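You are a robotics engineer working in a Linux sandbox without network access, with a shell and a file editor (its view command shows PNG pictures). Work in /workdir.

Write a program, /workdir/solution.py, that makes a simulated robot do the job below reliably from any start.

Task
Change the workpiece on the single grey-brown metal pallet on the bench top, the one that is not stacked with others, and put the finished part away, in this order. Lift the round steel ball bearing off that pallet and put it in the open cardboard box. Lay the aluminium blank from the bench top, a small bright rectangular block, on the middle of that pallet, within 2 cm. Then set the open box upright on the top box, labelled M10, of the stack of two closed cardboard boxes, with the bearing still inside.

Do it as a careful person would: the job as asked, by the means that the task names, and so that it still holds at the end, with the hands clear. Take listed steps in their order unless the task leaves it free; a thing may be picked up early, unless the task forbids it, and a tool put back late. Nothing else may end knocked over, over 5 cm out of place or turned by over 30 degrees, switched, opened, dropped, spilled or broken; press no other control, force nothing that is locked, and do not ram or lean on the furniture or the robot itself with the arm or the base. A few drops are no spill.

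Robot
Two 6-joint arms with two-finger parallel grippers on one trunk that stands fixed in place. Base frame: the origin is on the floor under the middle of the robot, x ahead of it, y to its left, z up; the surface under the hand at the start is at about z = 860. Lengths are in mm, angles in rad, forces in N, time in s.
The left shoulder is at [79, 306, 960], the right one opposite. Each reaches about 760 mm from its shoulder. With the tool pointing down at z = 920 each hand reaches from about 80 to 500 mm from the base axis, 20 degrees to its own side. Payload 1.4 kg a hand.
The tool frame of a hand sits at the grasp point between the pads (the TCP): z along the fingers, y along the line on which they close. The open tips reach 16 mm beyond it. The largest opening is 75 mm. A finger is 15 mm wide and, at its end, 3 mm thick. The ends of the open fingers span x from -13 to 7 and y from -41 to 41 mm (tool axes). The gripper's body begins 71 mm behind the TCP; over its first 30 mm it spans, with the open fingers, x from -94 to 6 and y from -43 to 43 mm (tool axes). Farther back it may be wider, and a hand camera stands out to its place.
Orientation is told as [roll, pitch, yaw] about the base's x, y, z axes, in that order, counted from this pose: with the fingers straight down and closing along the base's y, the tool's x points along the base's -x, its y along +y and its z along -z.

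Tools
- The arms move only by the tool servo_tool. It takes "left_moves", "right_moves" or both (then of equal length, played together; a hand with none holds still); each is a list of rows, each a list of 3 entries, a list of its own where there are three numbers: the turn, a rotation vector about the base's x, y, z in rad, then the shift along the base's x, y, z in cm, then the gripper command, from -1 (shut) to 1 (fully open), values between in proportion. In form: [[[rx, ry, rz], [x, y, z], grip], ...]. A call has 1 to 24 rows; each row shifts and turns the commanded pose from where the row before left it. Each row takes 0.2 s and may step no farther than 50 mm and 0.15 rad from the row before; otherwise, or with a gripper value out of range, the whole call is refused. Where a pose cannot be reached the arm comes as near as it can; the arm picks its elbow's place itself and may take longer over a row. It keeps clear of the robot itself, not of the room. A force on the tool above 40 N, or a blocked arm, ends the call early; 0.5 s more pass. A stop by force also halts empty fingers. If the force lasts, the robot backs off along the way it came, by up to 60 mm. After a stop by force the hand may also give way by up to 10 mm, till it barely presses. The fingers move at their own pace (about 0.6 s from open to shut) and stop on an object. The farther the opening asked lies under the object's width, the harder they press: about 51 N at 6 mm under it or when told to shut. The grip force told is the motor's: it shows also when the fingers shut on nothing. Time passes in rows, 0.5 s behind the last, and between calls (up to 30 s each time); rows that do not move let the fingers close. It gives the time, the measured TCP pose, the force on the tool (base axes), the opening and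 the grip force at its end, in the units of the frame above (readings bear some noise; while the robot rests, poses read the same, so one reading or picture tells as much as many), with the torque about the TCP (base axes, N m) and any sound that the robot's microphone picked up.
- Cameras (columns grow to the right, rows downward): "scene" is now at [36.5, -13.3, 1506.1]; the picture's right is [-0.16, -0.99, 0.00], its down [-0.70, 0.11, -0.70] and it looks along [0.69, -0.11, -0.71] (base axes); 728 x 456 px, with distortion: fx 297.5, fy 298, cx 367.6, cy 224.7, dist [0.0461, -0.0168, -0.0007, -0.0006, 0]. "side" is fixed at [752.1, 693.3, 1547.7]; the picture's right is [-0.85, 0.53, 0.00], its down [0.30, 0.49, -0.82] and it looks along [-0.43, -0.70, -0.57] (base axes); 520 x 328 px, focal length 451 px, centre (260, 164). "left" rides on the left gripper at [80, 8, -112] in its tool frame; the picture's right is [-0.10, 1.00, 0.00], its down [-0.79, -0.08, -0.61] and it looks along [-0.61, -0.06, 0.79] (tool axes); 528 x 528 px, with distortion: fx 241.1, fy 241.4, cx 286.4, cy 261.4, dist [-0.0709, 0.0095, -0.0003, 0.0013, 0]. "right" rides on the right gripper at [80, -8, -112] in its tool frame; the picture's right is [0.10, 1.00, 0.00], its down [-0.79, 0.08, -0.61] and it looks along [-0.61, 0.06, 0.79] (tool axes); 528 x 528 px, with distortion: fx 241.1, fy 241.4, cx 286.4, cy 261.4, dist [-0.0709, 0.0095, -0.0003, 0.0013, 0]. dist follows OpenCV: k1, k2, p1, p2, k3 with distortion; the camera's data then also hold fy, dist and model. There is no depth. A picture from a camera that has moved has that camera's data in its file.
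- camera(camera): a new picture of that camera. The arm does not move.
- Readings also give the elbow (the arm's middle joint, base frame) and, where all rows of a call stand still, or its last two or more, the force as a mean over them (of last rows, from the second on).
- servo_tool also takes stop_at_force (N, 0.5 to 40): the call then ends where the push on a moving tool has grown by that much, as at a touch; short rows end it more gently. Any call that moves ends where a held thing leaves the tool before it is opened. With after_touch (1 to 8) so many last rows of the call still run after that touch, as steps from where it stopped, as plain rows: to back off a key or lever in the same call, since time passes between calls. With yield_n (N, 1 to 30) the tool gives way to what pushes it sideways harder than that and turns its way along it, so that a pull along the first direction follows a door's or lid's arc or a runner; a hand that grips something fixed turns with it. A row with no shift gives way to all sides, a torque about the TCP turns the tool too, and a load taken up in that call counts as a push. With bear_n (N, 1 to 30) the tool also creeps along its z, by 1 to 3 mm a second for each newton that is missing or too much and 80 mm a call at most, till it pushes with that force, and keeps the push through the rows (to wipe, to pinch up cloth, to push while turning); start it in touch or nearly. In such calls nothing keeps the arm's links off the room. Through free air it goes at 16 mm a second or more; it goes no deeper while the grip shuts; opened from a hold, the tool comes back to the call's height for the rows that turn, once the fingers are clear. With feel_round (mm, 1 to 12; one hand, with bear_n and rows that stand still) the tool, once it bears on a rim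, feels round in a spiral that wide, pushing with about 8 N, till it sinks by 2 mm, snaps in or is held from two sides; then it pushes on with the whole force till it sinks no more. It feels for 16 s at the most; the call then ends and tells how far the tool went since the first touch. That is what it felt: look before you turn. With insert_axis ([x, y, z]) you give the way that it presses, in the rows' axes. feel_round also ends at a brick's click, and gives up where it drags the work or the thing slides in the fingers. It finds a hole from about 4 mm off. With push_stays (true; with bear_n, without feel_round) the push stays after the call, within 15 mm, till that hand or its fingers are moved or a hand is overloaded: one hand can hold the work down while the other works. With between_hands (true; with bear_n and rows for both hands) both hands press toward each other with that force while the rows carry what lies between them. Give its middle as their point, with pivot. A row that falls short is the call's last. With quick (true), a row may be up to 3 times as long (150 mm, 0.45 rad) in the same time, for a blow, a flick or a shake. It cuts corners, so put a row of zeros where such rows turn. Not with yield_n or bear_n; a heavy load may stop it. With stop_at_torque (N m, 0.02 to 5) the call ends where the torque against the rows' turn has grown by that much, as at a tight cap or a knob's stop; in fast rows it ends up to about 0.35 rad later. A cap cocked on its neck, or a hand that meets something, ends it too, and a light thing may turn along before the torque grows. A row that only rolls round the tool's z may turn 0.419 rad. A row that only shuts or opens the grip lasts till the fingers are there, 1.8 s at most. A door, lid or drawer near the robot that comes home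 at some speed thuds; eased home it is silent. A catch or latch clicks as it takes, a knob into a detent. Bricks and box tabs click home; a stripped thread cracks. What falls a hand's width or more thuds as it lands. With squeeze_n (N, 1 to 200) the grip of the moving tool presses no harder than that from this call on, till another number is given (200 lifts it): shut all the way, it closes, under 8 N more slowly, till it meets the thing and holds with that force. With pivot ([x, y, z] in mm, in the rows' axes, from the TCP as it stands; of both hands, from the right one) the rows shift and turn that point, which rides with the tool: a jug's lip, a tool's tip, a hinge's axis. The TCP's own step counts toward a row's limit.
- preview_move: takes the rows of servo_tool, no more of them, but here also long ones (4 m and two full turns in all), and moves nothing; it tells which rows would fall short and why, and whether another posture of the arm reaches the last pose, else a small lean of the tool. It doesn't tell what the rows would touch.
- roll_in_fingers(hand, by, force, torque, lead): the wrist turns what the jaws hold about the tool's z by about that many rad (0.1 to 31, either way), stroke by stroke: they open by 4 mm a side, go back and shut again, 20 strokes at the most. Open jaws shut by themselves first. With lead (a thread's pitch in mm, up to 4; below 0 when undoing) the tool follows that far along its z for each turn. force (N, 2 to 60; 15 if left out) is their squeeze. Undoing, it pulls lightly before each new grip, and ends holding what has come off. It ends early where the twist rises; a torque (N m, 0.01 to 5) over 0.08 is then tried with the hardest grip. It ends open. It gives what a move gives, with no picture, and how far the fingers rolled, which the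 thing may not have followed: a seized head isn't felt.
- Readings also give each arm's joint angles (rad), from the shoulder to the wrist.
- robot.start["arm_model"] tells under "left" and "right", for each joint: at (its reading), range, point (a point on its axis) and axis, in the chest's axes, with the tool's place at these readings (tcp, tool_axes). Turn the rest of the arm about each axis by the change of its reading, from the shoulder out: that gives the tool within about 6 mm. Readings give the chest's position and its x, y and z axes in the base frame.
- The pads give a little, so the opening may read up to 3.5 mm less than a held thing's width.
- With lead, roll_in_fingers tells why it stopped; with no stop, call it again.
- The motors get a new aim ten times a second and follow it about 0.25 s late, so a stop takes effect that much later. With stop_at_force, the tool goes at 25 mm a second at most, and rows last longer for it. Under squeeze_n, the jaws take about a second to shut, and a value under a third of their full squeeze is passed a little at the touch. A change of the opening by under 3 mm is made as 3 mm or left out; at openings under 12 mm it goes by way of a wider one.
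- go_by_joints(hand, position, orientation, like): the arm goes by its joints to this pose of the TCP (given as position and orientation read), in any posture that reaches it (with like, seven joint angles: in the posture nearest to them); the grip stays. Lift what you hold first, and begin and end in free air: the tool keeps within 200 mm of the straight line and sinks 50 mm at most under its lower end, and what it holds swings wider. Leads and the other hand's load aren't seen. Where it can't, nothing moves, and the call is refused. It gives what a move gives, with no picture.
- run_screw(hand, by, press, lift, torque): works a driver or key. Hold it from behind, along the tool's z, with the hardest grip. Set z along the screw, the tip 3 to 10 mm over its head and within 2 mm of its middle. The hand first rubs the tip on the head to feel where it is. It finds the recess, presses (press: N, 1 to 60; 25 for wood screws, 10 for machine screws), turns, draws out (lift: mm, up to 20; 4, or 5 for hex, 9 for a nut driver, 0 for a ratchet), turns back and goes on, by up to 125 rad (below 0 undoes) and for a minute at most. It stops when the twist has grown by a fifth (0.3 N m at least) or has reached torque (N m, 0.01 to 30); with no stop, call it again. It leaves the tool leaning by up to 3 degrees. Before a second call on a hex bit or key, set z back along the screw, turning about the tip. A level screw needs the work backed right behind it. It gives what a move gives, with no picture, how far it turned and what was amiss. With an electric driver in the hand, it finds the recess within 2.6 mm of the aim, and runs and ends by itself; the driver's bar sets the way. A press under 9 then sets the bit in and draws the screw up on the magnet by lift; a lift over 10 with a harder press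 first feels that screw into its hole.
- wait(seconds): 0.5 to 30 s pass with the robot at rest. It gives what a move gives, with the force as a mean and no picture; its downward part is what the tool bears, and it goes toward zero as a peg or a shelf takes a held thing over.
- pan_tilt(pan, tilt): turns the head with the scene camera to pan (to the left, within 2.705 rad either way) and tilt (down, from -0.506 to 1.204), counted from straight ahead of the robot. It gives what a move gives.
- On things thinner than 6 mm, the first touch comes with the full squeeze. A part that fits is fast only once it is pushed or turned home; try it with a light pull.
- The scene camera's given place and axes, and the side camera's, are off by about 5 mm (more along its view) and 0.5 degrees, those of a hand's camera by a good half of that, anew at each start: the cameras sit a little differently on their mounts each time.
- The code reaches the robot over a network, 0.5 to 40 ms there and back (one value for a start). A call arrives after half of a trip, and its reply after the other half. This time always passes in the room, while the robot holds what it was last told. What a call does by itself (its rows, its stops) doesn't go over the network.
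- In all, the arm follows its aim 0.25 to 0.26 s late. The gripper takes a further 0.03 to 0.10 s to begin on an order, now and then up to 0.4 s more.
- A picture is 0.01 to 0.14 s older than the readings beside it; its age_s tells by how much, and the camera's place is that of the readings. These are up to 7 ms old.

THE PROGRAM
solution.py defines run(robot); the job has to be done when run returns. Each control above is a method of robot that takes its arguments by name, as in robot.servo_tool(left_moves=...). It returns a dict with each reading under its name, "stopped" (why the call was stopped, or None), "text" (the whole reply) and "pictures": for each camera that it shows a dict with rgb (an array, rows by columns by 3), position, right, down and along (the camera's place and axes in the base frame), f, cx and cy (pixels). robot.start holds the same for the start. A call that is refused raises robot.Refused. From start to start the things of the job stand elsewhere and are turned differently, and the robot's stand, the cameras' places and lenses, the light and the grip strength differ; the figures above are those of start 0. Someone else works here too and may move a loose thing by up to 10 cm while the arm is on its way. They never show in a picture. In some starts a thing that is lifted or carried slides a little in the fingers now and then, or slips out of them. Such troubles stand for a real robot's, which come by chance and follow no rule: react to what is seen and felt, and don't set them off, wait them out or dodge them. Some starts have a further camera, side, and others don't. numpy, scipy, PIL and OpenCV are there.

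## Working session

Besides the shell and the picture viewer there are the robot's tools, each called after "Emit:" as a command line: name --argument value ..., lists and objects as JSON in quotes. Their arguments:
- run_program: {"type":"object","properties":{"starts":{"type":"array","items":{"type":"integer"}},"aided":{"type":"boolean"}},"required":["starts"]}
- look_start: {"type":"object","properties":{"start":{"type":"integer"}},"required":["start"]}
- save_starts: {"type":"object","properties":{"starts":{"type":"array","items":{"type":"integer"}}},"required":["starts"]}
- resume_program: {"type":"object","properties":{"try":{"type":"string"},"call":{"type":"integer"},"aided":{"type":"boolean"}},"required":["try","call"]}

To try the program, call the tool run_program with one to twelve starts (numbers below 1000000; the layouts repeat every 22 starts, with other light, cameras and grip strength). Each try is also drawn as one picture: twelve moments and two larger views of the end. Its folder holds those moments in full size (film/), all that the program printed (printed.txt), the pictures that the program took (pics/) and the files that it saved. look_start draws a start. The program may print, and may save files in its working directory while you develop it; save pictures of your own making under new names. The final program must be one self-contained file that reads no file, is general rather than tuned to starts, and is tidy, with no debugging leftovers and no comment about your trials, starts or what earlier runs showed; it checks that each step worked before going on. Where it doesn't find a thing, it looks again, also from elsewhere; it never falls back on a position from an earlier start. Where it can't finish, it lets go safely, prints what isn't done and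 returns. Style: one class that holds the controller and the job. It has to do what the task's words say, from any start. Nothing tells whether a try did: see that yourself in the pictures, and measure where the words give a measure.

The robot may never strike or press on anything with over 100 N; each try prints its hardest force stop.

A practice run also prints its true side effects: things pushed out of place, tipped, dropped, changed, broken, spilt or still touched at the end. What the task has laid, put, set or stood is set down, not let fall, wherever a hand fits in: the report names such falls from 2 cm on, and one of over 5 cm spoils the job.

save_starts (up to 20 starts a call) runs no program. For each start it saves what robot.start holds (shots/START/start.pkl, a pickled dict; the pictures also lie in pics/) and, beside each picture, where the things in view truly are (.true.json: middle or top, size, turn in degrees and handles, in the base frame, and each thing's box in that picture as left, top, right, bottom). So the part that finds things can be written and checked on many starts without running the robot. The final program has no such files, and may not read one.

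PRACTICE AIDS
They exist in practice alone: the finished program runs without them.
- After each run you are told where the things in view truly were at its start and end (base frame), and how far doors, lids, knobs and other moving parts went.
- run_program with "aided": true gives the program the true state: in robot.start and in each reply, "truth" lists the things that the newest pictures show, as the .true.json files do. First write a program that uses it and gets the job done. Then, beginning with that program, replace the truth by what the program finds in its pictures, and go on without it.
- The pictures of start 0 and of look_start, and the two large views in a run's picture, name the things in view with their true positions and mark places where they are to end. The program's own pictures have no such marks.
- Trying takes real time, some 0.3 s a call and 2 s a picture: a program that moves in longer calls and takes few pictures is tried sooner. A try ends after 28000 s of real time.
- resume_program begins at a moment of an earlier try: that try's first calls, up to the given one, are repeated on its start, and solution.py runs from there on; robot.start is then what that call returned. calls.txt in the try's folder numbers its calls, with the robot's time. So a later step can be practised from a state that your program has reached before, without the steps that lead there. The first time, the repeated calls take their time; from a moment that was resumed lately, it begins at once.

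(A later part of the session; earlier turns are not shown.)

Emit:
run_program --starts '[22,23,24,25,26,27,28,29,30,31,32,34]' --aided true

```text
start 22: the program ran to its end; ended at 891 s after 691 calls; force stops 0; side effects: none; picture: runs/014_start22/film.png
truly, at the start (base frame, mm): ball bearing middle [470.0, -320.0, 899.0], turned 0.0 degrees; packing box middle [544.0, -12.0, 900.0], turned -27.0 degrees; aluminium blank middle [365.0, -88.0, 870.0], turned -3.0 degrees; pallet middle [461.0, -320.0, 876.0], turned 0.0 degrees; stud box middle [480.0, 220.0, 965.0], turned 0.0 degrees; left bench drawer middle [483.0, 453.0, 711.0], slid to 0.0 (shut 0.0, open 380.0); stud box middle [480.0, 220.0, 895.0], turned 90.0 degrees; sanding block middle [630.0, 580.0, 875.0], turned -80.0 degrees; dowel pin middle [620.0, -355.0, 895.0], turned 0.0 degrees; middle bench drawer middle [483.0, -100.0, 711.0], slid to 0.0 (shut 0.0, open 380.0); dowel pin middle [620.0, -400.0, 895.0], turned 0.0 degrees; dowel block middle [620.0, -400.0, 875.0], turned -90.0 degrees; dowel pin middle [650.0, -300.0, 887.0], turned 0.0 degrees; steel plate middle [655.0, 720.0, 870.0], turned 0.0 degrees; marker start button middle [782.0, 530.0, 900.0], slid to -0.0 (shut 0.0, open 4.0); right bench drawer middle [483.0, -653.0, 711.0], slid to 0.0 (shut 0.0, open 380.0)
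truly, at the end (base frame, mm): ball bearing middle [572.0, 3.0, 871.0], turned 1.0 degrees; packing box middle [571.0, 3.0, 900.0], turned -19.0 degrees; aluminium blank middle [470.0, -321.0, 902.0], turned -4.0 degrees; pallet middle [461.0, -320.0, 876.0], turned 0.0 degrees; stud box middle [480.0, 220.0, 965.0], turned 0.0 degrees; stud box middle [480.0, 220.0, 895.0], turned 90.0 degrees
truly, parts that move: left bench drawer slides from 0 (shut) to 380 (open) mm: 0 at the start, 0 to 0 on the way, 0 at the end; middle bench drawer slides from 0 (shut) to 380 (open) mm: 0 at the start, 0 to 0 on the way, 0 at the end; marker start button slides from 0 (shut) to 4 (open) mm: -0 at the start, -0 to -0 on the way, -0 at the end; right bench drawer slides from 0 (shut) to 380 (open) mm: 0 at the start, 0 to 0 on the way, 0 at the end; bench scale tare button slides from 0 (shut) to 2 (open) mm: -0 at the start, -0 to -0 on the way, -0 at the end; heater switch turns from 0 (shut) to 90 (open) degrees: 0 at the start, 0 to 0 on the way, 0 at the end; cell stop button slides from 0 (shut) to 6 (open) mm: 0 at the start, 0 to 0 on the way, 0 at the end; gauge lifting handle slides from 0 (shut) to 42 (open) mm: -0 at the start, -0 to -0 on the way, -0 at the end
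Setback: own fault
Setback: the bearing isn't where it was
Setback: there is no free way for the box
Setback: there is no free way for the box
Setback: there is no free way for the box
Setback: there is no free way for the box
Setback: there is no free way for the box
Setback: there is no free way for the box
Setback: there is no free way for the box
Setback: there is no free way for the box
Setback: there is no free way for the box
Setback: there is no free way for the box
Setback: there is no free way for the box
Setback: there is no free way for the box
Setback: there is no free way for the box
Setback: there is no free way for the box
Setback: there is no free way for the box
Setback: there is no free way for the box
Setback: there is no free way for the box
Setback: there is no free way for the box
Setback: there is no free way for the box
Not done: bearing into the box, box onto the stack

start 23: the program ran to its end; ended at 282 s after 195 calls; force stops 0; side effects: none; picture: runs/014_start23/film.png
truly, at the start (base frame, mm): ball bearing middle [520.0, -220.0, 899.0], turned 0.0 degrees; packing box middle [571.0, 32.0, 900.0], turned -19.0 degrees; aluminium blank middle [391.0, 69.0, 870.0], turned 51.0 degrees; pallet middle [511.0, -220.0, 876.0], turned 0.0 degrees; stud box middle [530.0, 320.0, 965.0], turned 0.0 degrees; stud box middle [530.0, 320.0, 895.0], turned 90.0 degrees; dowel pin middle [670.0, -300.0, 895.0], turned 0.0 degrees; dowel block middle [670.0, -300.0, 875.0], turned -90.0 degrees; dowel pin middle [670.0, -255.0, 895.0], turned 0.0 degrees; right bench drawer middle [533.0, -553.0, 711.0], slid to 0.0 (shut 0.0, open 380.0); left bench drawer middle [533.0, 553.0, 711.0], slid to 0.0 (shut 0.0,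 open 380.0); dowel pin middle [700.0, -200.0, 887.0], turned 0.0 degrees; middle bench drawer middle [533.0, 0.0, 711.0], slid to 0.0 (shut 0.0, open 380.0); job card middle [690.0, -530.0, 860.0], turned -90.0 degrees
truly, at the end (base frame, mm): ball bearing middle [593.0, 335.0, 1011.0], turned 87.0 degrees; packing box middle [530.0, 323.0, 1040.0], turned 0.0 degrees; aluminium blank middle [527.0, -220.0, 902.0], turned 100.0 degrees; pallet middle [511.0, -220.0, 876.0], turned 0.0 degrees; stud box middle [530.0, 320.0, 965.0], turned 0.0 degrees; stud box middle [530.0, 320.0, 895.0], turned 90.0 degrees
truly, parts that move: right bench drawer slides from 0 (shut) to 380 (open) mm: 0 at the start, 0 to 0 on the way, 0 at the end; left bench drawer slides from 0 (shut) to 380 (open) mm: 0 at the start, 0 to 0 on the way, 0 at the end; middle bench drawer slides from 0 (shut) to 380 (open) mm: 0 at the start, 0 to 0 on the way, 0 at the end; heater switch turns from 0 (shut) to 90 (open) degrees: 0 at the start, 0 to 0 on the way, 0 at the end; bench scale tare button slides from 0 (shut) to 2 (open) mm: -0 at the start, -0 to -0 on the way, -0 at the end; gauge lifting handle slides from 0 (shut) to 42 (open) mm: -0 at the start, -0 to -0 on the way, -0 at the end
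Setback: own fault
Setback: the right hand was stopped: stopped in row 1 (right hand): the held thing left the tool; the commanded pose is now the measured one
The job is done.

start 24: the program ran to its end; ended at 344 s after 249 calls; force stops 0; side effects: none; picture: runs/014_start24/film.png
truly, at the start (base frame, mm): ball bearing middle [520.0, -220.0, 899.0], turned 0.0 degrees; packing box middle [590.0, 64.0, 900.0], turned 98.0 degrees; aluminium blank middle [390.0, -43.0, 870.0], turned 43.0 degrees; pallet middle [511.0, -220.0, 876.0], turned 0.0 degrees; stud box middle [530.0, 320.0, 965.0], turned 0.0 degrees; stud box middle [530.0, 320.0, 895.0], turned 90.0 degrees; dowel pin middle [670.0, -300.0, 895.0], turned 0.0 degrees; dowel block middle [670.0, -300.0, 875.0], turned -90.0 degrees; dowel pin middle [670.0, -255.0, 895.0], turned 0.0 degrees; left bench drawer middle [533.0, 553.0, 711.0], slid to 0.0 (shut 0.0, open 380.0); right bench drawer middle [533.0, -553.0, 711.0], slid to 0.0 (shut 0.0, open 380.0); dowel pin middle [700.0, -200.0, 887.0], turned 0.0 degrees; middle bench drawer middle [533.0, 0.0, 711.0], slid to 0.0 (shut 0.0, open 380.0); job card middle [690.0, -530.0, 860.0], turned -90.0 degrees
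truly, at the end (base frame, mm): ball bearing middle [533.0, 319.0, 1011.0], turned 59.0 degrees; packing box middle [533.0, 321.0, 1040.0], turned -180.0 degrees; aluminium blank middle [520.0, -222.0, 902.0], turned 9.0 degrees; pallet middle [511.0, -220.0, 876.0], turned 0.0 degrees; stud box middle [530.0, 320.0, 965.0], turned 0.0 degrees; stud box middle [530.0, 320.0, 895.0], turned 90.0 degrees
truly, parts that move: left bench drawer slides from 0 (shut) to 380 (open) mm: 0 at the start, 0 to 0 on the way, 0 at the end; right bench drawer slides from 0 (shut) to 380 (open) mm: 0 at the start, 0 to 0 on the way, 0 at the end; middle bench drawer slides from 0 (shut) to 380 (open) mm: 0 at the start, 0 to 0 on the way, 0 at the end; heater switch turns from 0 (shut) to 90 (open) degrees: 0 at the start, 0 to 0 on the way, 0 at the end; bench scale tare button slides from 0 (shut) to 2 (open) mm: -0 at the start, -0 to -0 on the way, -0 at the end; gauge lifting handle slides from 0 (shut) to 42 (open) mm: -0 at the start, -0 to -0 on the way, -0 at the end
Setback: the bearing isn't where it was
Setback: the right hand was stopped: stopped in row 6 (right hand): the held thing left the tool; the commanded pose is now the measured one
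Setback: own fault
Setback: the right hand was stopped: stopped in row 6 (right hand): the held thing left the tool; the commanded pose is now the measured one
The job is done.

start 25: the program ran to its end; ended at 662 s after 344 calls; force stops 0; side effects: none; picture: runs/014_start25/film.png
truly, at the start (base frame, mm): ball bearing middle [520.0, -270.0, 899.0], turned 0.0 degrees; packing box middle [578.0, 11.0, 900.0], turned 97.0 degrees; aluminium blank middle [406.0, -45.0, 870.0], turned -75.0 degrees; pallet middle [511.0, -270.0, 876.0], turned 0.0 degrees; stud box middle [530.0, 270.0, 965.0], turned 0.0 degrees; stud box middle [530.0, 270.0, 895.0], turned 90.0 degrees; left bench drawer middle [533.0, 503.0, 711.0], slid to 0.0 (shut 0.0, open 380.0); dowel pin middle [670.0, -305.0, 895.0], turned 0.0 degrees; dowel pin middle [670.0, -350.0, 895.0], turned 0.0 degrees; dowel block middle [670.0, -350.0, 875.0], turned -90.0 degrees; middle bench drawer middle [533.0, -50.0, 711.0], slid to 0.0 (shut 0.0, open 380.0); dowel pin middle [700.0, -250.0, 887.0], turned 0.0 degrees; right bench drawer middle [533.0, -603.0, 711.0], slid to 0.0 (shut 0.0, open 380.0)
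truly, at the end (base frame, mm): ball bearing middle [531.0, 269.0, 1011.0], turned -46.0 degrees; packing box middle [531.0, 270.0, 1040.0], turned 180.0 degrees; aluminium blank middle [521.0, -268.0, 902.0], turned 3.0 degrees; pallet middle [511.0, -270.0, 876.0], turned 0.0 degrees; stud box middle [530.0, 270.0, 965.0], turned 0.0 degrees; stud box middle [530.0, 270.0, 895.0], turned 90.0 degrees
truly, parts that move: left bench drawer slides from 0 (shut) to 380 (open) mm: 0 at the start, 0 to 0 on the way, 0 at the end; middle bench drawer slides from 0 (shut) to 380 (open) mm: 0 at the start, 0 to 0 on the way, 0 at the end; right bench drawer slides from 0 (shut) to 380 (open) mm: 0 at the start, 0 to 0 on the way, 0 at the end; heater switch turns from 0 (shut) to 90 (open) degrees: 0 at the start, 0 to 0 on the way, 0 at the end; bench scale tare button slides from 0 (shut) to 2 (open) mm: -0 at the start, -0 to -0 on the way, -0 at the end; gauge lifting handle slides from 0 (shut) to 42 (open) mm: -0 at the start, -0 to -0 on the way, -0 at the end; marker start button slides from 0 (shut) to 4 (open) mm: -0 at the start, -0 to -0 on the way, -0 at the end; marker guard door turns from 0 (shut) to 110 (open) degrees: 0 at the start, 0 to 0 on the way, 0 at the end
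Setback: the right hand was stopped: stopped in row 6 (right hand): the held thing left the tool; the commanded pose is now the measured one
Setback: own fault
Setback: the right hand was stopped: stopped in row 6 (right hand): the held thing left the tool; the commanded pose is now the measured one
Setback: the right hand was stopped: stopped in row 1 (right hand): the held thing left the tool; the commanded pose is now the measured one
Setback: the right hand was stopped: stopped in row 6 (right hand): the held thing left the tool; the commanded pose is now the measured one
The job is done.

start 26: the program ran to its end; ended at 605 s after 349 calls; force stops 0; side effects: none; picture: runs/014_start26/film.png
truly, at the start (base frame, mm): ball bearing middle [570.0, -270.0, 899.0], turned 0.0 degrees; packing box middle [607.0, 11.0, 900.0], turned 96.0 degrees; aluminium blank middle [437.0, -64.0, 870.0], turned 137.0 degrees; pallet middle [561.0, -270.0, 876.0], turned 0.0 degrees; stud box middle [580.0, 270.0, 965.0], turned 0.0 degrees; stud box middle [580.0, 270.0, 895.0], turned 90.0 degrees; dowel pin middle [720.0, -305.0, 895.0], turned 0.0 degrees; dowel pin middle [720.0, -350.0, 895.0], turned 0.0 degrees; dowel block middle [720.0, -350.0, 875.0], turned -90.0 degrees; dowel pin middle [750.0, -250.0, 887.0], turned 0.0 degrees; middle bench drawer middle [583.0, -50.0, 711.0], slid to 0.0 (shut 0.0, open 380.0); left bench drawer middle [583.0, 503.0, 711.0], slid to 0.0 (shut 0.0, open 380.0); right bench drawer middle [583.0, -603.0, 711.0], slid to 0.0 (shut 0.0, open 380.0); job card middle [740.0, -580.0, 860.0], turned -90.0 degrees
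truly, at the end (base frame, mm): ball bearing middle [582.0, 272.0, 1011.0], turned 56.0 degrees; packing box middle [581.0, 273.0, 1040.0], turned -179.0 degrees; aluminium blank middle [579.0, -272.0, 902.0], turned 94.0 degrees; pallet middle [561.0, -270.0, 876.0], turned 0.0 degrees; stud box middle [580.0, 270.0, 965.0], turned 0.0 degrees
truly, parts that move: middle bench drawer slides from 0 (shut) to 380 (open) mm: 0 at the start, 0 to 0 on the way, 0 at the end; left bench drawer slides from 0 (shut) to 380 (open) mm: 0 at the start, 0 to 0 on the way, 0 at the end; right bench drawer slides from 0 (shut) to 380 (open) mm: 0 at the start, 0 to 0 on the way, 0 at the end; heater switch turns from 0 (shut) to 90 (open) degrees: 0 at the start, 0 to 0 on the way, 0 at the end; cell stop button slides from 0 (shut) to 6 (open) mm: 0 at the start, 0 to 0 on the way, 0 at the end; gauge lifting handle slides from 0 (shut) to 42 (open) mm: -0 at the start, -0 to -0 on the way, -0 at the end
Setback: the box isn't where it was
Setback: own fault
Setback: the right hand doesn't see the bearing
Setback: the right hand was stopped: stopped in row 6 (right hand): the held thing left the tool; the commanded pose is now the measured one
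Setback: the right hand was stopped: stopped in row 6 (right hand): the held thing left the tool; the commanded pose is now the measured one
The job is done.

start 27: the program ran to its end; ended at 197 s after 130 calls; force stops 0; side effects: bearing was dropped, not set down; ball bearing was let fall 11 cm into its place; picture: runs/014_start27/film.png
truly, at the start (base frame, mm): ball bearing middle [470.0, -320.0, 899.0], turned 0.0 degrees; packing box middle [561.0, -24.0, 900.0], turned -60.0 degrees; aluminium blank middle [336.0, -161.0, 870.0], turned 124.0 degrees; pallet middle [461.0, -320.0, 876.0], turned 0.0 degrees; stud box middle [480.0, 220.0, 965.0], turned 0.0 degrees; left bench drawer middle [483.0, 453.0, 711.0], slid to 0.0 (shut 0.0, open 380.0); stud box middle [480.0, 220.0, 895.0], turned 90.0 degrees; sanding block middle [630.0, 580.0, 875.0], turned -80.0 degrees; middle bench drawer middle [483.0, -100.0, 711.0], slid to 0.0 (shut 0.0, open 380.0); dowel pin middle [620.0, -355.0, 895.0], turned 0.0 degrees; dowel pin middle [620.0, -400.0, 895.0], turned 0.0 degrees; dowel block middle [620.0, -400.0, 875.0], turned -90.0 degrees; dowel pin middle [650.0, -300.0, 887.0], turned 0.0 degrees; steel plate middle [655.0, 720.0, 870.0], turned 0.0 degrees; marker start button middle [782.0, 530.0, 900.0], slid to -0.0 (shut 0.0, open 4.0); right bench drawer middle [483.0, -653.0, 711.0], slid to 0.0 (shut 0.0, open 380.0)
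truly, at the end (base frame, mm): ball bearing middle [516.0, 203.0, 1011.0], turned -79.0 degrees; packing box middle [480.0, 220.0, 1040.0], turned 0.0 degrees; aluminium blank middle [470.0, -322.0, 902.0], turned 175.0 degrees; pallet middle [461.0, -320.0, 876.0], turned 0.0 degrees; stud box middle [480.0, 220.0, 965.0], turned 0.0 degrees; stud box middle [480.0, 220.0, 895.0], turned 90.0 degrees
truly, parts that move: left bench drawer slides from 0 (shut) to 380 (open) mm: 0 at the start, 0 to 0 on the way, 0 at the end; middle bench drawer slides from 0 (shut) to 380 (open) mm: 0 at the start, 0 to 0 on the way, 0 at the end; marker start button slides from 0 (shut) to 4 (open) mm: -0 at the start, -0 to -0 on the way, -0 at the end; right bench drawer slides from 0 (shut) to 380 (open) mm: 0 at the start, 0 to 0 on the way, 0 at the end; bench scale tare button slides from 0 (shut) to 2 (open) mm: -0 at the start, -0 to -0 on the way, -0 at the end; heater switch turns from 0 (shut) to 90 (open) degrees: 0 at the start, 0 to 0 on the way, 0 at the end; cell stop button slides from 0 (shut) to 6 (open) mm: 0 at the start, 0 to 0 on the way, 0 at the end; gauge lifting handle slides from 0 (shut) to 42 (open) mm: -0 at the start, -0 to -0 on the way, -0 at the end
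Setback: the bearing isn't where it was
Setback: own fault
The job is done.

start 28: the program ran to its end; ended at 393 s after 249 calls; force stops 0; side effects: none; picture: runs/014_start28/film.png
truly, at the start (base frame, mm): ball bearing middle [520.0, -270.0, 899.0], turned 0.0 degrees; packing box middle [624.0, 3.0, 900.0], turned 71.0 degrees; aluminium blank middle [456.0, -85.0, 870.0], turned -22.0 degrees; pallet middle [511.0, -270.0, 876.0], turned 0.0 degrees; stud box middle [530.0, 270.0, 965.0], turned 0.0 degrees; stud box middle [530.0, 270.0, 895.0], turned 90.0 degrees; left bench drawer middle [533.0, 503.0, 711.0], slid to 0.0 (shut 0.0, open 380.0); dowel pin middle [670.0, -305.0, 895.0], turned 0.0 degrees; dowel pin middle [670.0, -350.0, 895.0], turned 0.0 degrees; dowel block middle [670.0, -350.0, 875.0], turned -90.0 degrees; middle bench drawer middle [533.0, -50.0, 711.0], slid to 0.0 (shut 0.0, open 380.0); dowel pin middle [700.0, -250.0, 887.0], turned 0.0 degrees; right bench drawer middle [533.0, -603.0, 711.0], slid to 0.0 (shut 0.0, open 380.0)
truly, at the end (base frame, mm): ball bearing middle [532.0, 270.0, 1011.0], turned -42.0 degrees; packing box middle [529.0, 273.0, 1040.0], turned -179.0 degrees; aluminium blank middle [522.0, -268.0, 902.0], turned -87.0 degrees; pallet middle [511.0, -270.0, 876.0], turned 0.0 degrees; stud box middle [530.0, 270.0, 965.0], turned 0.0 degrees; stud box middle [530.0, 270.0, 895.0], turned 90.0 degrees
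truly, parts that move: left bench drawer slides from 0 (shut) to 380 (open) mm: 0 at the start, 0 to 0 on the way, 0 at the end; middle bench drawer slides from 0 (shut) to 380 (open) mm: 0 at the start, 0 to 0 on the way, 0 at the end; right bench drawer slides from 0 (shut) to 380 (open) mm: 0 at the start, 0 to 0 on the way, 0 at the end; heater switch turns from 0 (shut) to 90 (open) degrees: 0 at the start, 0 to 0 on the way, 0 at the end; cell stop button slides from 0 (shut) to 6 (open) mm: 0 at the start, 0 to 0 on the way, 0 at the end; reset button slides from 0 (shut) to 4 (open) mm: -0 at the start, -0 to -0 on the way, -0 at the end; gauge lifting handle slides from 0 (shut) to 42 (open) mm: -0 at the start, -0 to -0 on the way, -0 at the end
Setback: own fault
The job is done.

start 29: the program ran to its end; ended at 1773 s after 568 calls; force stops 0; side effects: blank on the floor; blank was dropped, not set down; picture: runs/014_start29/film.png
truly, at the start (base frame, mm): ball bearing middle [520.0, -220.0, 899.0], turned 0.0 degrees; packing box middle [576.0, -6.0, 900.0], turned -176.0 degrees; aluminium blank middle [394.0, -58.0, 870.0], turned 19.0 degrees; pallet middle [511.0, -220.0, 876.0], turned 0.0 degrees; stud box middle [530.0, 320.0, 965.0], turned 0.0 degrees; stud box middle [530.0, 320.0, 895.0], turned 90.0 degrees; dowel pin middle [670.0, -300.0, 895.0], turned 0.0 degrees; dowel block middle [670.0, -300.0, 875.0], turned -90.0 degrees; dowel pin middle [670.0, -255.0, 895.0], turned 0.0 degrees; left bench drawer middle [533.0, 553.0, 711.0], slid to 0.0 (shut 0.0, open 380.0); right bench drawer middle [533.0, -553.0, 711.0], slid to 0.0 (shut 0.0, open 380.0); dowel pin middle [700.0, -200.0, 887.0], turned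 0.0 degrees; middle bench drawer middle [533.0, 0.0, 711.0], slid to 0.0 (shut 0.0, open 380.0); job card middle [690.0, -530.0, 860.0], turned -90.0 degrees
truly, at the end (base frame, mm): ball bearing middle [547.0, 83.0, 871.0], turned 161.0 degrees; packing box middle [535.0, 74.0, 900.0], turned 136.0 degrees; aluminium blank middle [513.0, -191.0, 10.0], turned -154.0 degrees; pallet middle [511.0, -220.0, 876.0], turned 0.0 degrees; stud box middle [530.0, 320.0, 965.0], turned 0.0 degrees; stud box middle [530.0, 320.0, 895.0], turned 90.0 degrees
truly, parts that move: left bench drawer slides from 0 (shut) to 380 (open) mm: 0 at the start, 0 to 0 on the way, 0 at the end; right bench drawer slides from 0 (shut) to 380 (open) mm: 0 at the start, 0 to 0 on the way, 0 at the end; middle bench drawer slides from 0 (shut) to 380 (open) mm: 0 at the start, 0 to 0 on the way, 0 at the end; heater switch turns from 0 (shut) to 90 (open) degrees: 0 at the start, 0 to 0 on the way, 0 at the end; cell stop button slides from 0 (shut) to 6 (open) mm: 0 at the start, 0 to 0 on the way, 0 at the end
Setback: own fault
Setback: the right hand was stopped: stopped in row 7 (right hand): the held thing left the tool; the commanded pose is now the measured one
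Setback: the right hand was stopped: stopped in row 7 (right hand): the held thing left the tool; the commanded pose is now the measured one
Setback: cannot find the blank
Setback: cannot find the blank
Setback: cannot find the blank
Setback: cannot find the blank
Setback: cannot find the blank
Setback: cannot find the blank
Setback: cannot find the blank
Setback: cannot find the blank
Setback: cannot find the blank
Setback: cannot find the blank
Setback: cannot find the blank
Setback: cannot find the blank
Setback: cannot find the blank
Not done: blank onto the pallet, box onto the stack

start 30: the program ran to its end; ended at 3961 s after 596 calls; force stops 0; side effects: ball bearing was let fall 3 cm into its place; picture: runs/014_start30/film.png
truly, at the start (base frame, mm): ball bearing middle [520.0, -220.0, 899.0], turned 0.0 degrees; packing box middle [614.0, 98.0, 900.0], turned -166.0 degrees; aluminium blank middle [417.0, -12.0, 870.0], turned 122.0 degrees; pallet middle [511.0, -220.0, 876.0], turned 0.0 degrees; stud box middle [530.0, 320.0, 965.0], turned 0.0 degrees; stud box middle [530.0, 320.0, 895.0], turned 90.0 degrees; dowel pin middle [670.0, -300.0, 895.0], turned 0.0 degrees; dowel block middle [670.0, -300.0, 875.0], turned -90.0 degrees; dowel pin middle [670.0, -255.0, 895.0], turned 0.0 degrees; right bench drawer middle [533.0, -553.0, 711.0], slid to 0.0 (shut 0.0, open 380.0); left bench drawer middle [533.0, 553.0, 711.0], slid to 0.0 (shut 0.0, open 380.0); dowel pin middle [700.0, -200.0, 887.0], turned 0.0 degrees; middle bench drawer middle [533.0, 0.0, 711.0], slid to 0.0 (shut 0.0, open 380.0); job card middle [690.0, -530.0, 860.0], turned -90.0 degrees
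truly, at the end (base frame, mm): ball bearing middle [561.0, -79.0, 947.0], turned 20.0 degrees; packing box middle [556.0, 33.0, 900.0], turned 135.0 degrees; aluminium blank middle [417.0, -12.0, 870.0], turned 122.0 degrees; pallet middle [511.0, -220.0, 876.0], turned 0.0 degrees; stud box middle [530.0, 320.0, 965.0], turned 0.0 degrees; stud box middle [530.0, 320.0, 895.0], turned 90.0 degrees
truly, parts that move: right bench drawer slides from 0 (shut) to 380 (open) mm: 0 at the start, 0 to 0 on the way, 0 at the end; left bench drawer slides from 0 (shut) to 380 (open) mm: 0 at the start, 0 to 0 on the way, 0 at the end; middle bench drawer slides from 0 (shut) to 380 (open) mm: 0 at the start, 0 to 0 on the way, 0 at the end; heater switch turns from 0 (shut) to 90 (open) degrees: 0 at the start, 0 to 0 on the way, 0 at the end; gauge lifting handle slides from 0 (shut) to 42 (open) mm: -0 at the start, -0 to -0 on the way, -0 at the end; cell stop button slides from 0 (shut) to 6 (open) mm: 0 at the start, 0 to 0 on the way, 0 at the end; bench scale tare button slides from 0 (shut) to 2 (open) mm: -0 at the start, -0 to -0 on the way, -0 at the end
Setback: own fault
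Setback: cannot find the bearing
Setback: cannot find the bearing
Setback: cannot find the bearing
Setback: cannot find the bearing
Setback: cannot find the bearing
Setback: cannot find the bearing
Setback: cannot find the bearing
Setback: cannot find the bearing
Setback: cannot find the bearing
Setback: cannot find the bearing
Setback: cannot find the bearing
Setback: cannot find the bearing
Setback: cannot find the bearing
Setback: cannot find the bearing
Setback: cannot find the bearing
Setback: cannot find the bearing
Setback: cannot find the bearing
Not done: bearing into the box, blank onto the pallet, box onto the stack

start 31: the program ran to its end; ended at 313 s after 227 calls; force stops 0; side effects: none; picture: runs/014_start31/film.png
truly, at the start (base frame, mm): ball bearing middle [470.0, -270.0, 899.0], turned 0.0 degrees; packing box middle [617.0, -11.0, 900.0], turned 15.0 degrees; aluminium blank middle [357.0, -110.0, 870.0], turned -73.0 degrees; pallet middle [461.0, -270.0, 876.0], turned 0.0 degrees; stud box middle [480.0, 270.0, 965.0], turned 0.0 degrees; dowel pin middle [620.0, -305.0, 895.0], turned 0.0 degrees; dowel pin middle [620.0, -350.0, 895.0], turned 0.0 degrees; dowel block middle [620.0, -350.0, 875.0], turned -90.0 degrees; stud box middle [480.0, 270.0, 895.0], turned 90.0 degrees; dowel pin middle [650.0, -250.0, 887.0], turned 0.0 degrees; middle bench drawer middle [483.0, -50.0, 711.0], slid to 0.0 (shut 0.0, open 380.0); right bench drawer middle [483.0, -603.0, 711.0], slid to 0.0 (shut 0.0, open 380.0); left bench drawer middle [483.0, 503.0, 711.0], slid to 0.0 (shut 0.0, open 380.0); job card middle [640.0, -580.0, 860.0], turned -90.0 degrees; oil pad tin middle [750.0, -340.0, 869.0], turned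 -90.0 degrees
truly, at the end (base frame, mm): ball bearing middle [483.0, 268.0, 1011.0], turned -109.0 degrees; packing box middle [482.0, 270.0, 1040.0], turned 1.0 degrees; aluminium blank middle [474.0, -271.0, 902.0], turned -177.0 degrees; pallet middle [461.0, -270.0, 876.0], turned 0.0 degrees; stud box middle [480.0, 270.0, 965.0], turned 0.0 degrees; stud box middle [480.0, 270.0, 895.0], turned 90.0 degrees
truly, parts that move: middle bench drawer slides from 0 (shut) to 380 (open) mm: 0 at the start, 0 to 0 on the way, 0 at the end; right bench drawer slides from 0 (shut) to 380 (open) mm: 0 at the start, 0 to 0 on the way, 0 at the end; left bench drawer slides from 0 (shut) to 380 (open) mm: 0 at the start, 0 to 0 on the way, 0 at the end; heater switch turns from 0 (shut) to 90 (open) degrees: 0 at the start, 0 to 0 on the way, 0 at the end; cell stop button slides from 0 (shut) to 6 (open) mm: 0 at the start, 0 to 0 on the way, 0 at the end; gauge lifting handle slides from 0 (shut) to 42 (open) mm: -0 at the start, -0 to -0 on the way, -0 at the end; reset button slides from 0 (shut) to 4 (open) mm: -0 at the start, -0 to -0 on the way, -0 at the end
Setback: own fault
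The job is done.

start 32: the program ran to its end; ended at 3962 s after 601 calls; force stops 0; side effects: bearing on the floor; picture: runs/014_start32/film.png
truly, at the start (base frame, mm): ball bearing middle [520.0, -220.0, 899.0], turned 0.0 degrees; packing box middle [557.0, 81.0, 900.0], turned 91.0 degrees; aluminium blank middle [386.0, -66.0, 870.0], turned -7.0 degrees; pallet middle [511.0, -220.0, 876.0], turned 0.0 degrees; stud box middle [530.0, 320.0, 965.0], turned 0.0 degrees; stud box middle [530.0, 320.0, 895.0], turned 90.0 degrees; dowel pin middle [670.0, -300.0, 895.0], turned 0.0 degrees; dowel block middle [670.0, -300.0, 875.0], turned -90.0 degrees; dowel pin middle [670.0, -255.0, 895.0], turned 0.0 degrees; left bench drawer middle [533.0, 553.0, 711.0], slid to 0.0 (shut 0.0, open 380.0); right bench drawer middle [533.0, -553.0, 711.0], slid to 0.0 (shut 0.0, open 380.0); dowel pin middle [700.0, -200.0, 887.0], turned 0.0 degrees; middle bench drawer middle [533.0, 0.0, 711.0], slid to 0.0 (shut 0.0, open 380.0); job card middle [690.0, -530.0, 860.0], turned -90.0 degrees
truly, at the end (base frame, mm): ball bearing middle [247.0, -22.0, 26.0], turned -95.0 degrees; packing box middle [508.0, 37.0, 900.0], turned 151.0 degrees; aluminium blank middle [386.0, -66.0, 870.0], turned -7.0 degrees; pallet middle [511.0, -220.0, 876.0], turned 0.0 degrees; stud box middle [530.0, 320.0, 965.0], turned 0.0 degrees; stud box middle [530.0, 320.0, 895.0], turned 90.0 degrees
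truly, parts that move: left bench drawer slides from 0 (shut) to 380 (open) mm: 0 at the start, 0 to 0 on the way, 0 at the end; right bench drawer slides from 0 (shut) to 380 (open) mm: 0 at the start, 0 to 0 on the way, 0 at the end; middle bench drawer slides from 0 (shut) to 380 (open) mm: 0 at the start, 0 to 0 on the way, 0 at the end; heater switch turns from 0 (shut) to 90 (open) degrees: 0 at the start, 0 to 0 on the way, 0 at the end
Setback: own fault
Setback: cannot find the bearing
Setback: cannot find the bearing
Setback: cannot find the bearing
Setback: cannot find the bearing
Setback: cannot find the bearing
Setback: cannot find the bearing
Setback: cannot find the bearing
Setback: cannot find the bearing
Setback: cannot find the bearing
Setback: cannot find the bearing
Setback: cannot find the bearing
Setback: cannot find the bearing
Setback: cannot find the bearing
Setback: cannot find the bearing
Setback: cannot find the bearing
Setback: cannot find the bearing
Setback: cannot find the bearing
Not done: bearing into the box, blank onto the pallet, box onto the stack

start 34: the program ran to its end; ended at 345 s after 212 calls; force stops 0; side effects: none; picture: runs/014_start34/film.png
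truly, at the start (base frame, mm): ball bearing middle [470.0, -220.0, 899.0], turned 0.0 degrees; packing box middle [538.0, 18.0, 900.0], turned -23.0 degrees; aluminium blank middle [341.0, -55.0, 870.0], turned -84.0 degrees; pallet middle [461.0, -220.0, 876.0], turned 0.0 degrees; stud box middle [480.0, 320.0, 965.0], turned 0.0 degrees; stud box middle [480.0, 320.0, 895.0], turned 90.0 degrees; dowel pin middle [620.0, -300.0, 895.0], turned 0.0 degrees; dowel block middle [620.0, -300.0, 875.0], turned -90.0 degrees; dowel pin middle [620.0, -255.0, 895.0], turned 0.0 degrees; right bench drawer middle [483.0, -553.0, 711.0], slid to 0.0 (shut 0.0, open 380.0); dowel pin middle [650.0, -200.0, 887.0], turned 0.0 degrees; middle bench drawer middle [483.0, 0.0, 711.0], slid to 0.0 (shut 0.0, open 380.0); job card middle [640.0, -530.0, 860.0], turned -90.0 degrees; left bench drawer middle [483.0, 553.0, 711.0], slid to 0.0 (shut 0.0, open 380.0); oil pad tin middle [750.0, -290.0, 869.0], turned -90.0 degrees
truly, at the end (base frame, mm): ball bearing middle [483.0, 320.0, 1011.0], turned -133.0 degrees; packing box middle [483.0, 324.0, 1040.0], turned 0.0 degrees; aluminium blank middle [471.0, -220.0, 902.0], turned -170.0 degrees; pallet middle [461.0, -220.0, 876.0], turned 0.0 degrees; stud box middle [480.0, 320.0, 965.0], turned 0.0 degrees; stud box middle [480.0, 320.0, 895.0], turned 90.0 degrees
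truly, parts that move: right bench drawer slides from 0 (shut) to 380 (open) mm: 0 at the start, 0 to 0 on the way, 0 at the end; middle bench drawer slides from 0 (shut) to 380 (open) mm: 0 at the start, 0 to 0 on the way, 0 at the end; left bench drawer slides from 0 (shut) to 380 (open) mm: 0 at the start, 0 to 0 on the way, 0 at the end; heater switch turns from 0 (shut) to 90 (open) degrees: 0 at the start, 0 to 0 on the way, 0 at the end; cell stop button slides from 0 (shut) to 6 (open) mm: 0 at the start, 0 to 0 on the way, 0 at the end; gauge lifting handle slides from 0 (shut) to 42 (open) mm: -0 at the start, -0 to -0 on the way, -0 at the end; bench scale tare button slides from 0 (shut) to 2 (open) mm: -0 at the start, -0 to -0 on the way, -0 at the end
Setback: own fault
The job is done.
```

```bash
cd /workdir/dev; sed -n 22,160p p2_see.py
```

```text
        for name in self.errors:
            self.forget(name, FIRST_SPREAD.get(name, FIRST_SPREAD[name.split()[1]]))

    # ------------------------------------------------------------------ what is known

    def forget(self, name, spread):
        """Cut a slot of the state loose from the others and give it this uncertainty."""
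        slot = SLOT[name]
        self.covariance[slot, :] = self.covariance[:, slot] = 0
        self.covariance[slot, slot] = np.diag(np.square(spread))

    def loosen(self, name, spread):
        self.covariance[SLOT[name], SLOT[name]] += np.diag(np.square(spread))

    def suppose(self, name, frame, shift=12.0, spin=6 * DEG):
        """Take a thing to rest at about this pose; level, unless it is clearly tipped."""
        if tilt_of(frame) > TIPPED:
            self.things[name] = frame
            self.forget(name, (shift, shift, 2.5, spin, spin, spin))
        else:
            self.things[name] = levelled(frame)
            self.forget(name, (shift, shift, 0.4, 0.1 * DEG, 0.1 * DEG, 0.1 * DEG if name == "bearing" else spin))

    def read_pose(self, hand):
        axes = Rotation.from_euler("xyz", self.readings[hand + "_orientation"]).as_matrix()
        return pose(self.readings[hand + "_position"], axes @ FINGERS_DOWN)

    def true_pose(self, hand, read=None, errors=None):
        """Where the tool really is when its pose reads so."""
        read = self.read_pose(hand) if read is None else read
        errors = errors or self.errors
        joints = inverse(hand, read)
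        bend = difference(forward(hand, joints)[3], forward(hand, joints + errors[hand + " joints"])[3])
        return nudged(read, bend + errors[hand + " drift"])

    def reading_for(self, hand, target):
        """What the tool's pose has to read for the tool to be at target."""
        read = target
        for _ in range(4):
            read = nudged(read, difference(self.true_pose(hand, read), target))
        return read

    def joints_for(self, hand, tools):
        """The angles at which the joints really stand when the tool is at these poses."""
        drift = self.errors[hand + " drift"]
        back = Rotation.from_rotvec(-drift[3:]).as_matrix()
        return inverse(hand, pose(tools[..., :3, 3] - drift[:3], back @ tools[..., :3, :3]))

    def sensitivity(self, frames_of, camera):
        """How the poses frames_of(errors) change with the errors of the head or of an arm."""
        frames = frames_of(self.errors)
        link = np.zeros((6 * len(frames), len(self.covariance)))
        for part in self.errors:
            if part.split()[0] == camera:
                for k, step in enumerate(1e-4 * np.eye(6)):
                    changed = frames_of({**self.errors, part: self.errors[part] + step})
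                    link[:, SLOT[part].start + k] = np.concatenate(list(map(difference, frames, changed))) / 1e-4
        return link

    def carry_along(self, hand):
        """A held thing goes with the hand and is about as uncertain as it."""
        held = self.held[hand]
        self.things[held.name] = self.true_pose(hand) @ held.grip
        link = np.eye(len(self.covariance))
        link[SLOT[held.name]] = self.sensitivity(lambda errors: [self.true_pose(hand, errors=errors) @ held.grip], hand)
        self.covariance = link @ self.covariance @ link.T
        self.slacken(hand, CREEP)

    def slacken(self, hand, spread):
        """Allow for the held thing to have moved between the pads by about this much, in tool axes."""
        held, tool = self.held[hand], self.true_pose(hand)
        slides = np.array([difference(tool @ held.grip, tool @ nudged(np.eye(4), step) @ held.grip)
                           for step in np.diag(spread)])
        self.covariance[SLOT[held.name], SLOT[held.name]] += slides.T @ slides

    # ------------------------------------------------------------------ pictures

    def take_view(self, camera):
        picture = self.robot.camera(camera=camera)["pictures"][camera]
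        light = np.log(cv2.GaussianBlur(picture["rgb"].astype(np.float32), (0, 0), 0.8) + 20)
        tones = np.dstack([light.mean(2), 1.5 * (light[..., 0] - light[..., 2])])
        axes = Rotation.from_matrix(np.array([picture["right"], picture["down"], picture["along"]]).T)
        view = SimpleNamespace(
            camera=camera, rgb=picture["rgb"], tones=tones,
            grain=float(np.median(np.linalg.norm(np.diff(tones, axis=1), axis=2))),
            given=pose(picture["position"], axes.as_matrix()),
            focal=np.array([picture["f"], picture.get("fy", picture["f"])]),
            centre=np.array([picture["cx"], picture["cy"]]),
            distortion=np.array(picture.get("dist", np.zeros(5)), float))
        view.covered = self.robot_mask(view)
        return view

    def camera_pose(self, view, errors=None):
        errors = errors or self.errors
        if view.camera not in SIDES:
            return view.given @ nudged(np.eye(4), errors["scene mount"])
        mount = np.linalg.inv(self.read_pose(view.camera)) @ view.given
        return self.true_pose(view.camera, errors=errors) @ mount @ nudged(np.eye(4), errors[view.camera + " mount"])

    @staticmethod
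    def project(view, eye, points):
        """Pixels of base-frame points for a camera at the pose eye."""
        local = (points - eye[:3, 3]) @ eye[:3, :3]
        depth = np.maximum(local[..., 2], 1e-3)
        x, y = local[..., 0] / depth, local[..., 1] / depth
        k1, k2, p1, p2, k3 = view.distortion
        r2 = np.minimum(x * x + y * y, 3.0)
        gain = 1 + r2 * (k1 + r2 * (k2 + r2 * k3))
        bent = np.stack([x * gain + 2 * p1 * x * y + p2 * (r2 + 2 * x * x),
                         y * gain + 2 * p2 * x * y + p1 * (r2 + 2 * y * y)], -1)
        return np.clip(bent * view.focal + view.centre, -5000, 5000)

    def robot_mask(self, view):
        """The pixels that the robot's own hands and arms cover."""
        mask = np.zeros(view.rgb.shape[:2], np.uint8)
        eye = self.camera_pose(view)
        for hand in SIDES:
            tool = self.true_pose(hand)
            for part in hand_sections(self.readings[hand + "_gripper_width"]):
                for near, far in zip(part, part[1:]):
                    corners = outward(tool, np.r_[near, far])
                    corners = corners[inward(eye, corners)[:, 2] > 15]
                    if len(corners) > 2:
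                        pixels = self.project(view, eye, corners).astype(np.int32)
                        cv2.fillConvexPoly(mask, cv2.convexHull(pixels), 1)
            if hand != view.camera:
                middles, radii = self.arm_balls(hand, tool)
                for pixel, local, radius in zip(self.project(view, eye, middles), inward(eye, middles), radii):
                    if local[2] > max(2 * radius, 0.5 * np.hypot(*local[:2])):
                        cv2.circle(mask, (int(pixel[0]), int(pixel[1])), int(view.focal[0] * radius / local[2]), 1, -1)
        return cv2.dilate(mask, np.ones((9, 9), np.uint8)) > 0

    def arm_balls(self, hand, tool):
        """Balls that enclose the arm, the wrist and the hand camera, at these tool poses."""
        elbow, _, wrist, _ = forward(hand, self.joints_for(hand, tool))
        upper_arm = arm_base(hand) + np.linspace(0, 1, 6)[:, None] * (elbow[..., None, :3, 3] - arm_base(hand))
        forearm = outward(elbow, [(x, 0, FOREARM[2] - 10) for x in np.linspace(0, FOREARM[0], 6)])
        linkage = np.concatenate([upper_arm, forearm, outward(wrist, [(0, 0, 0), (0, 0, 37), (65, 0, 15)])], -2)
        camera = outward(tool, [(x, 8 * SIDES[hand] * x / 84, -119) for x in (0, 15, 30, 45, 60, 84)])
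```

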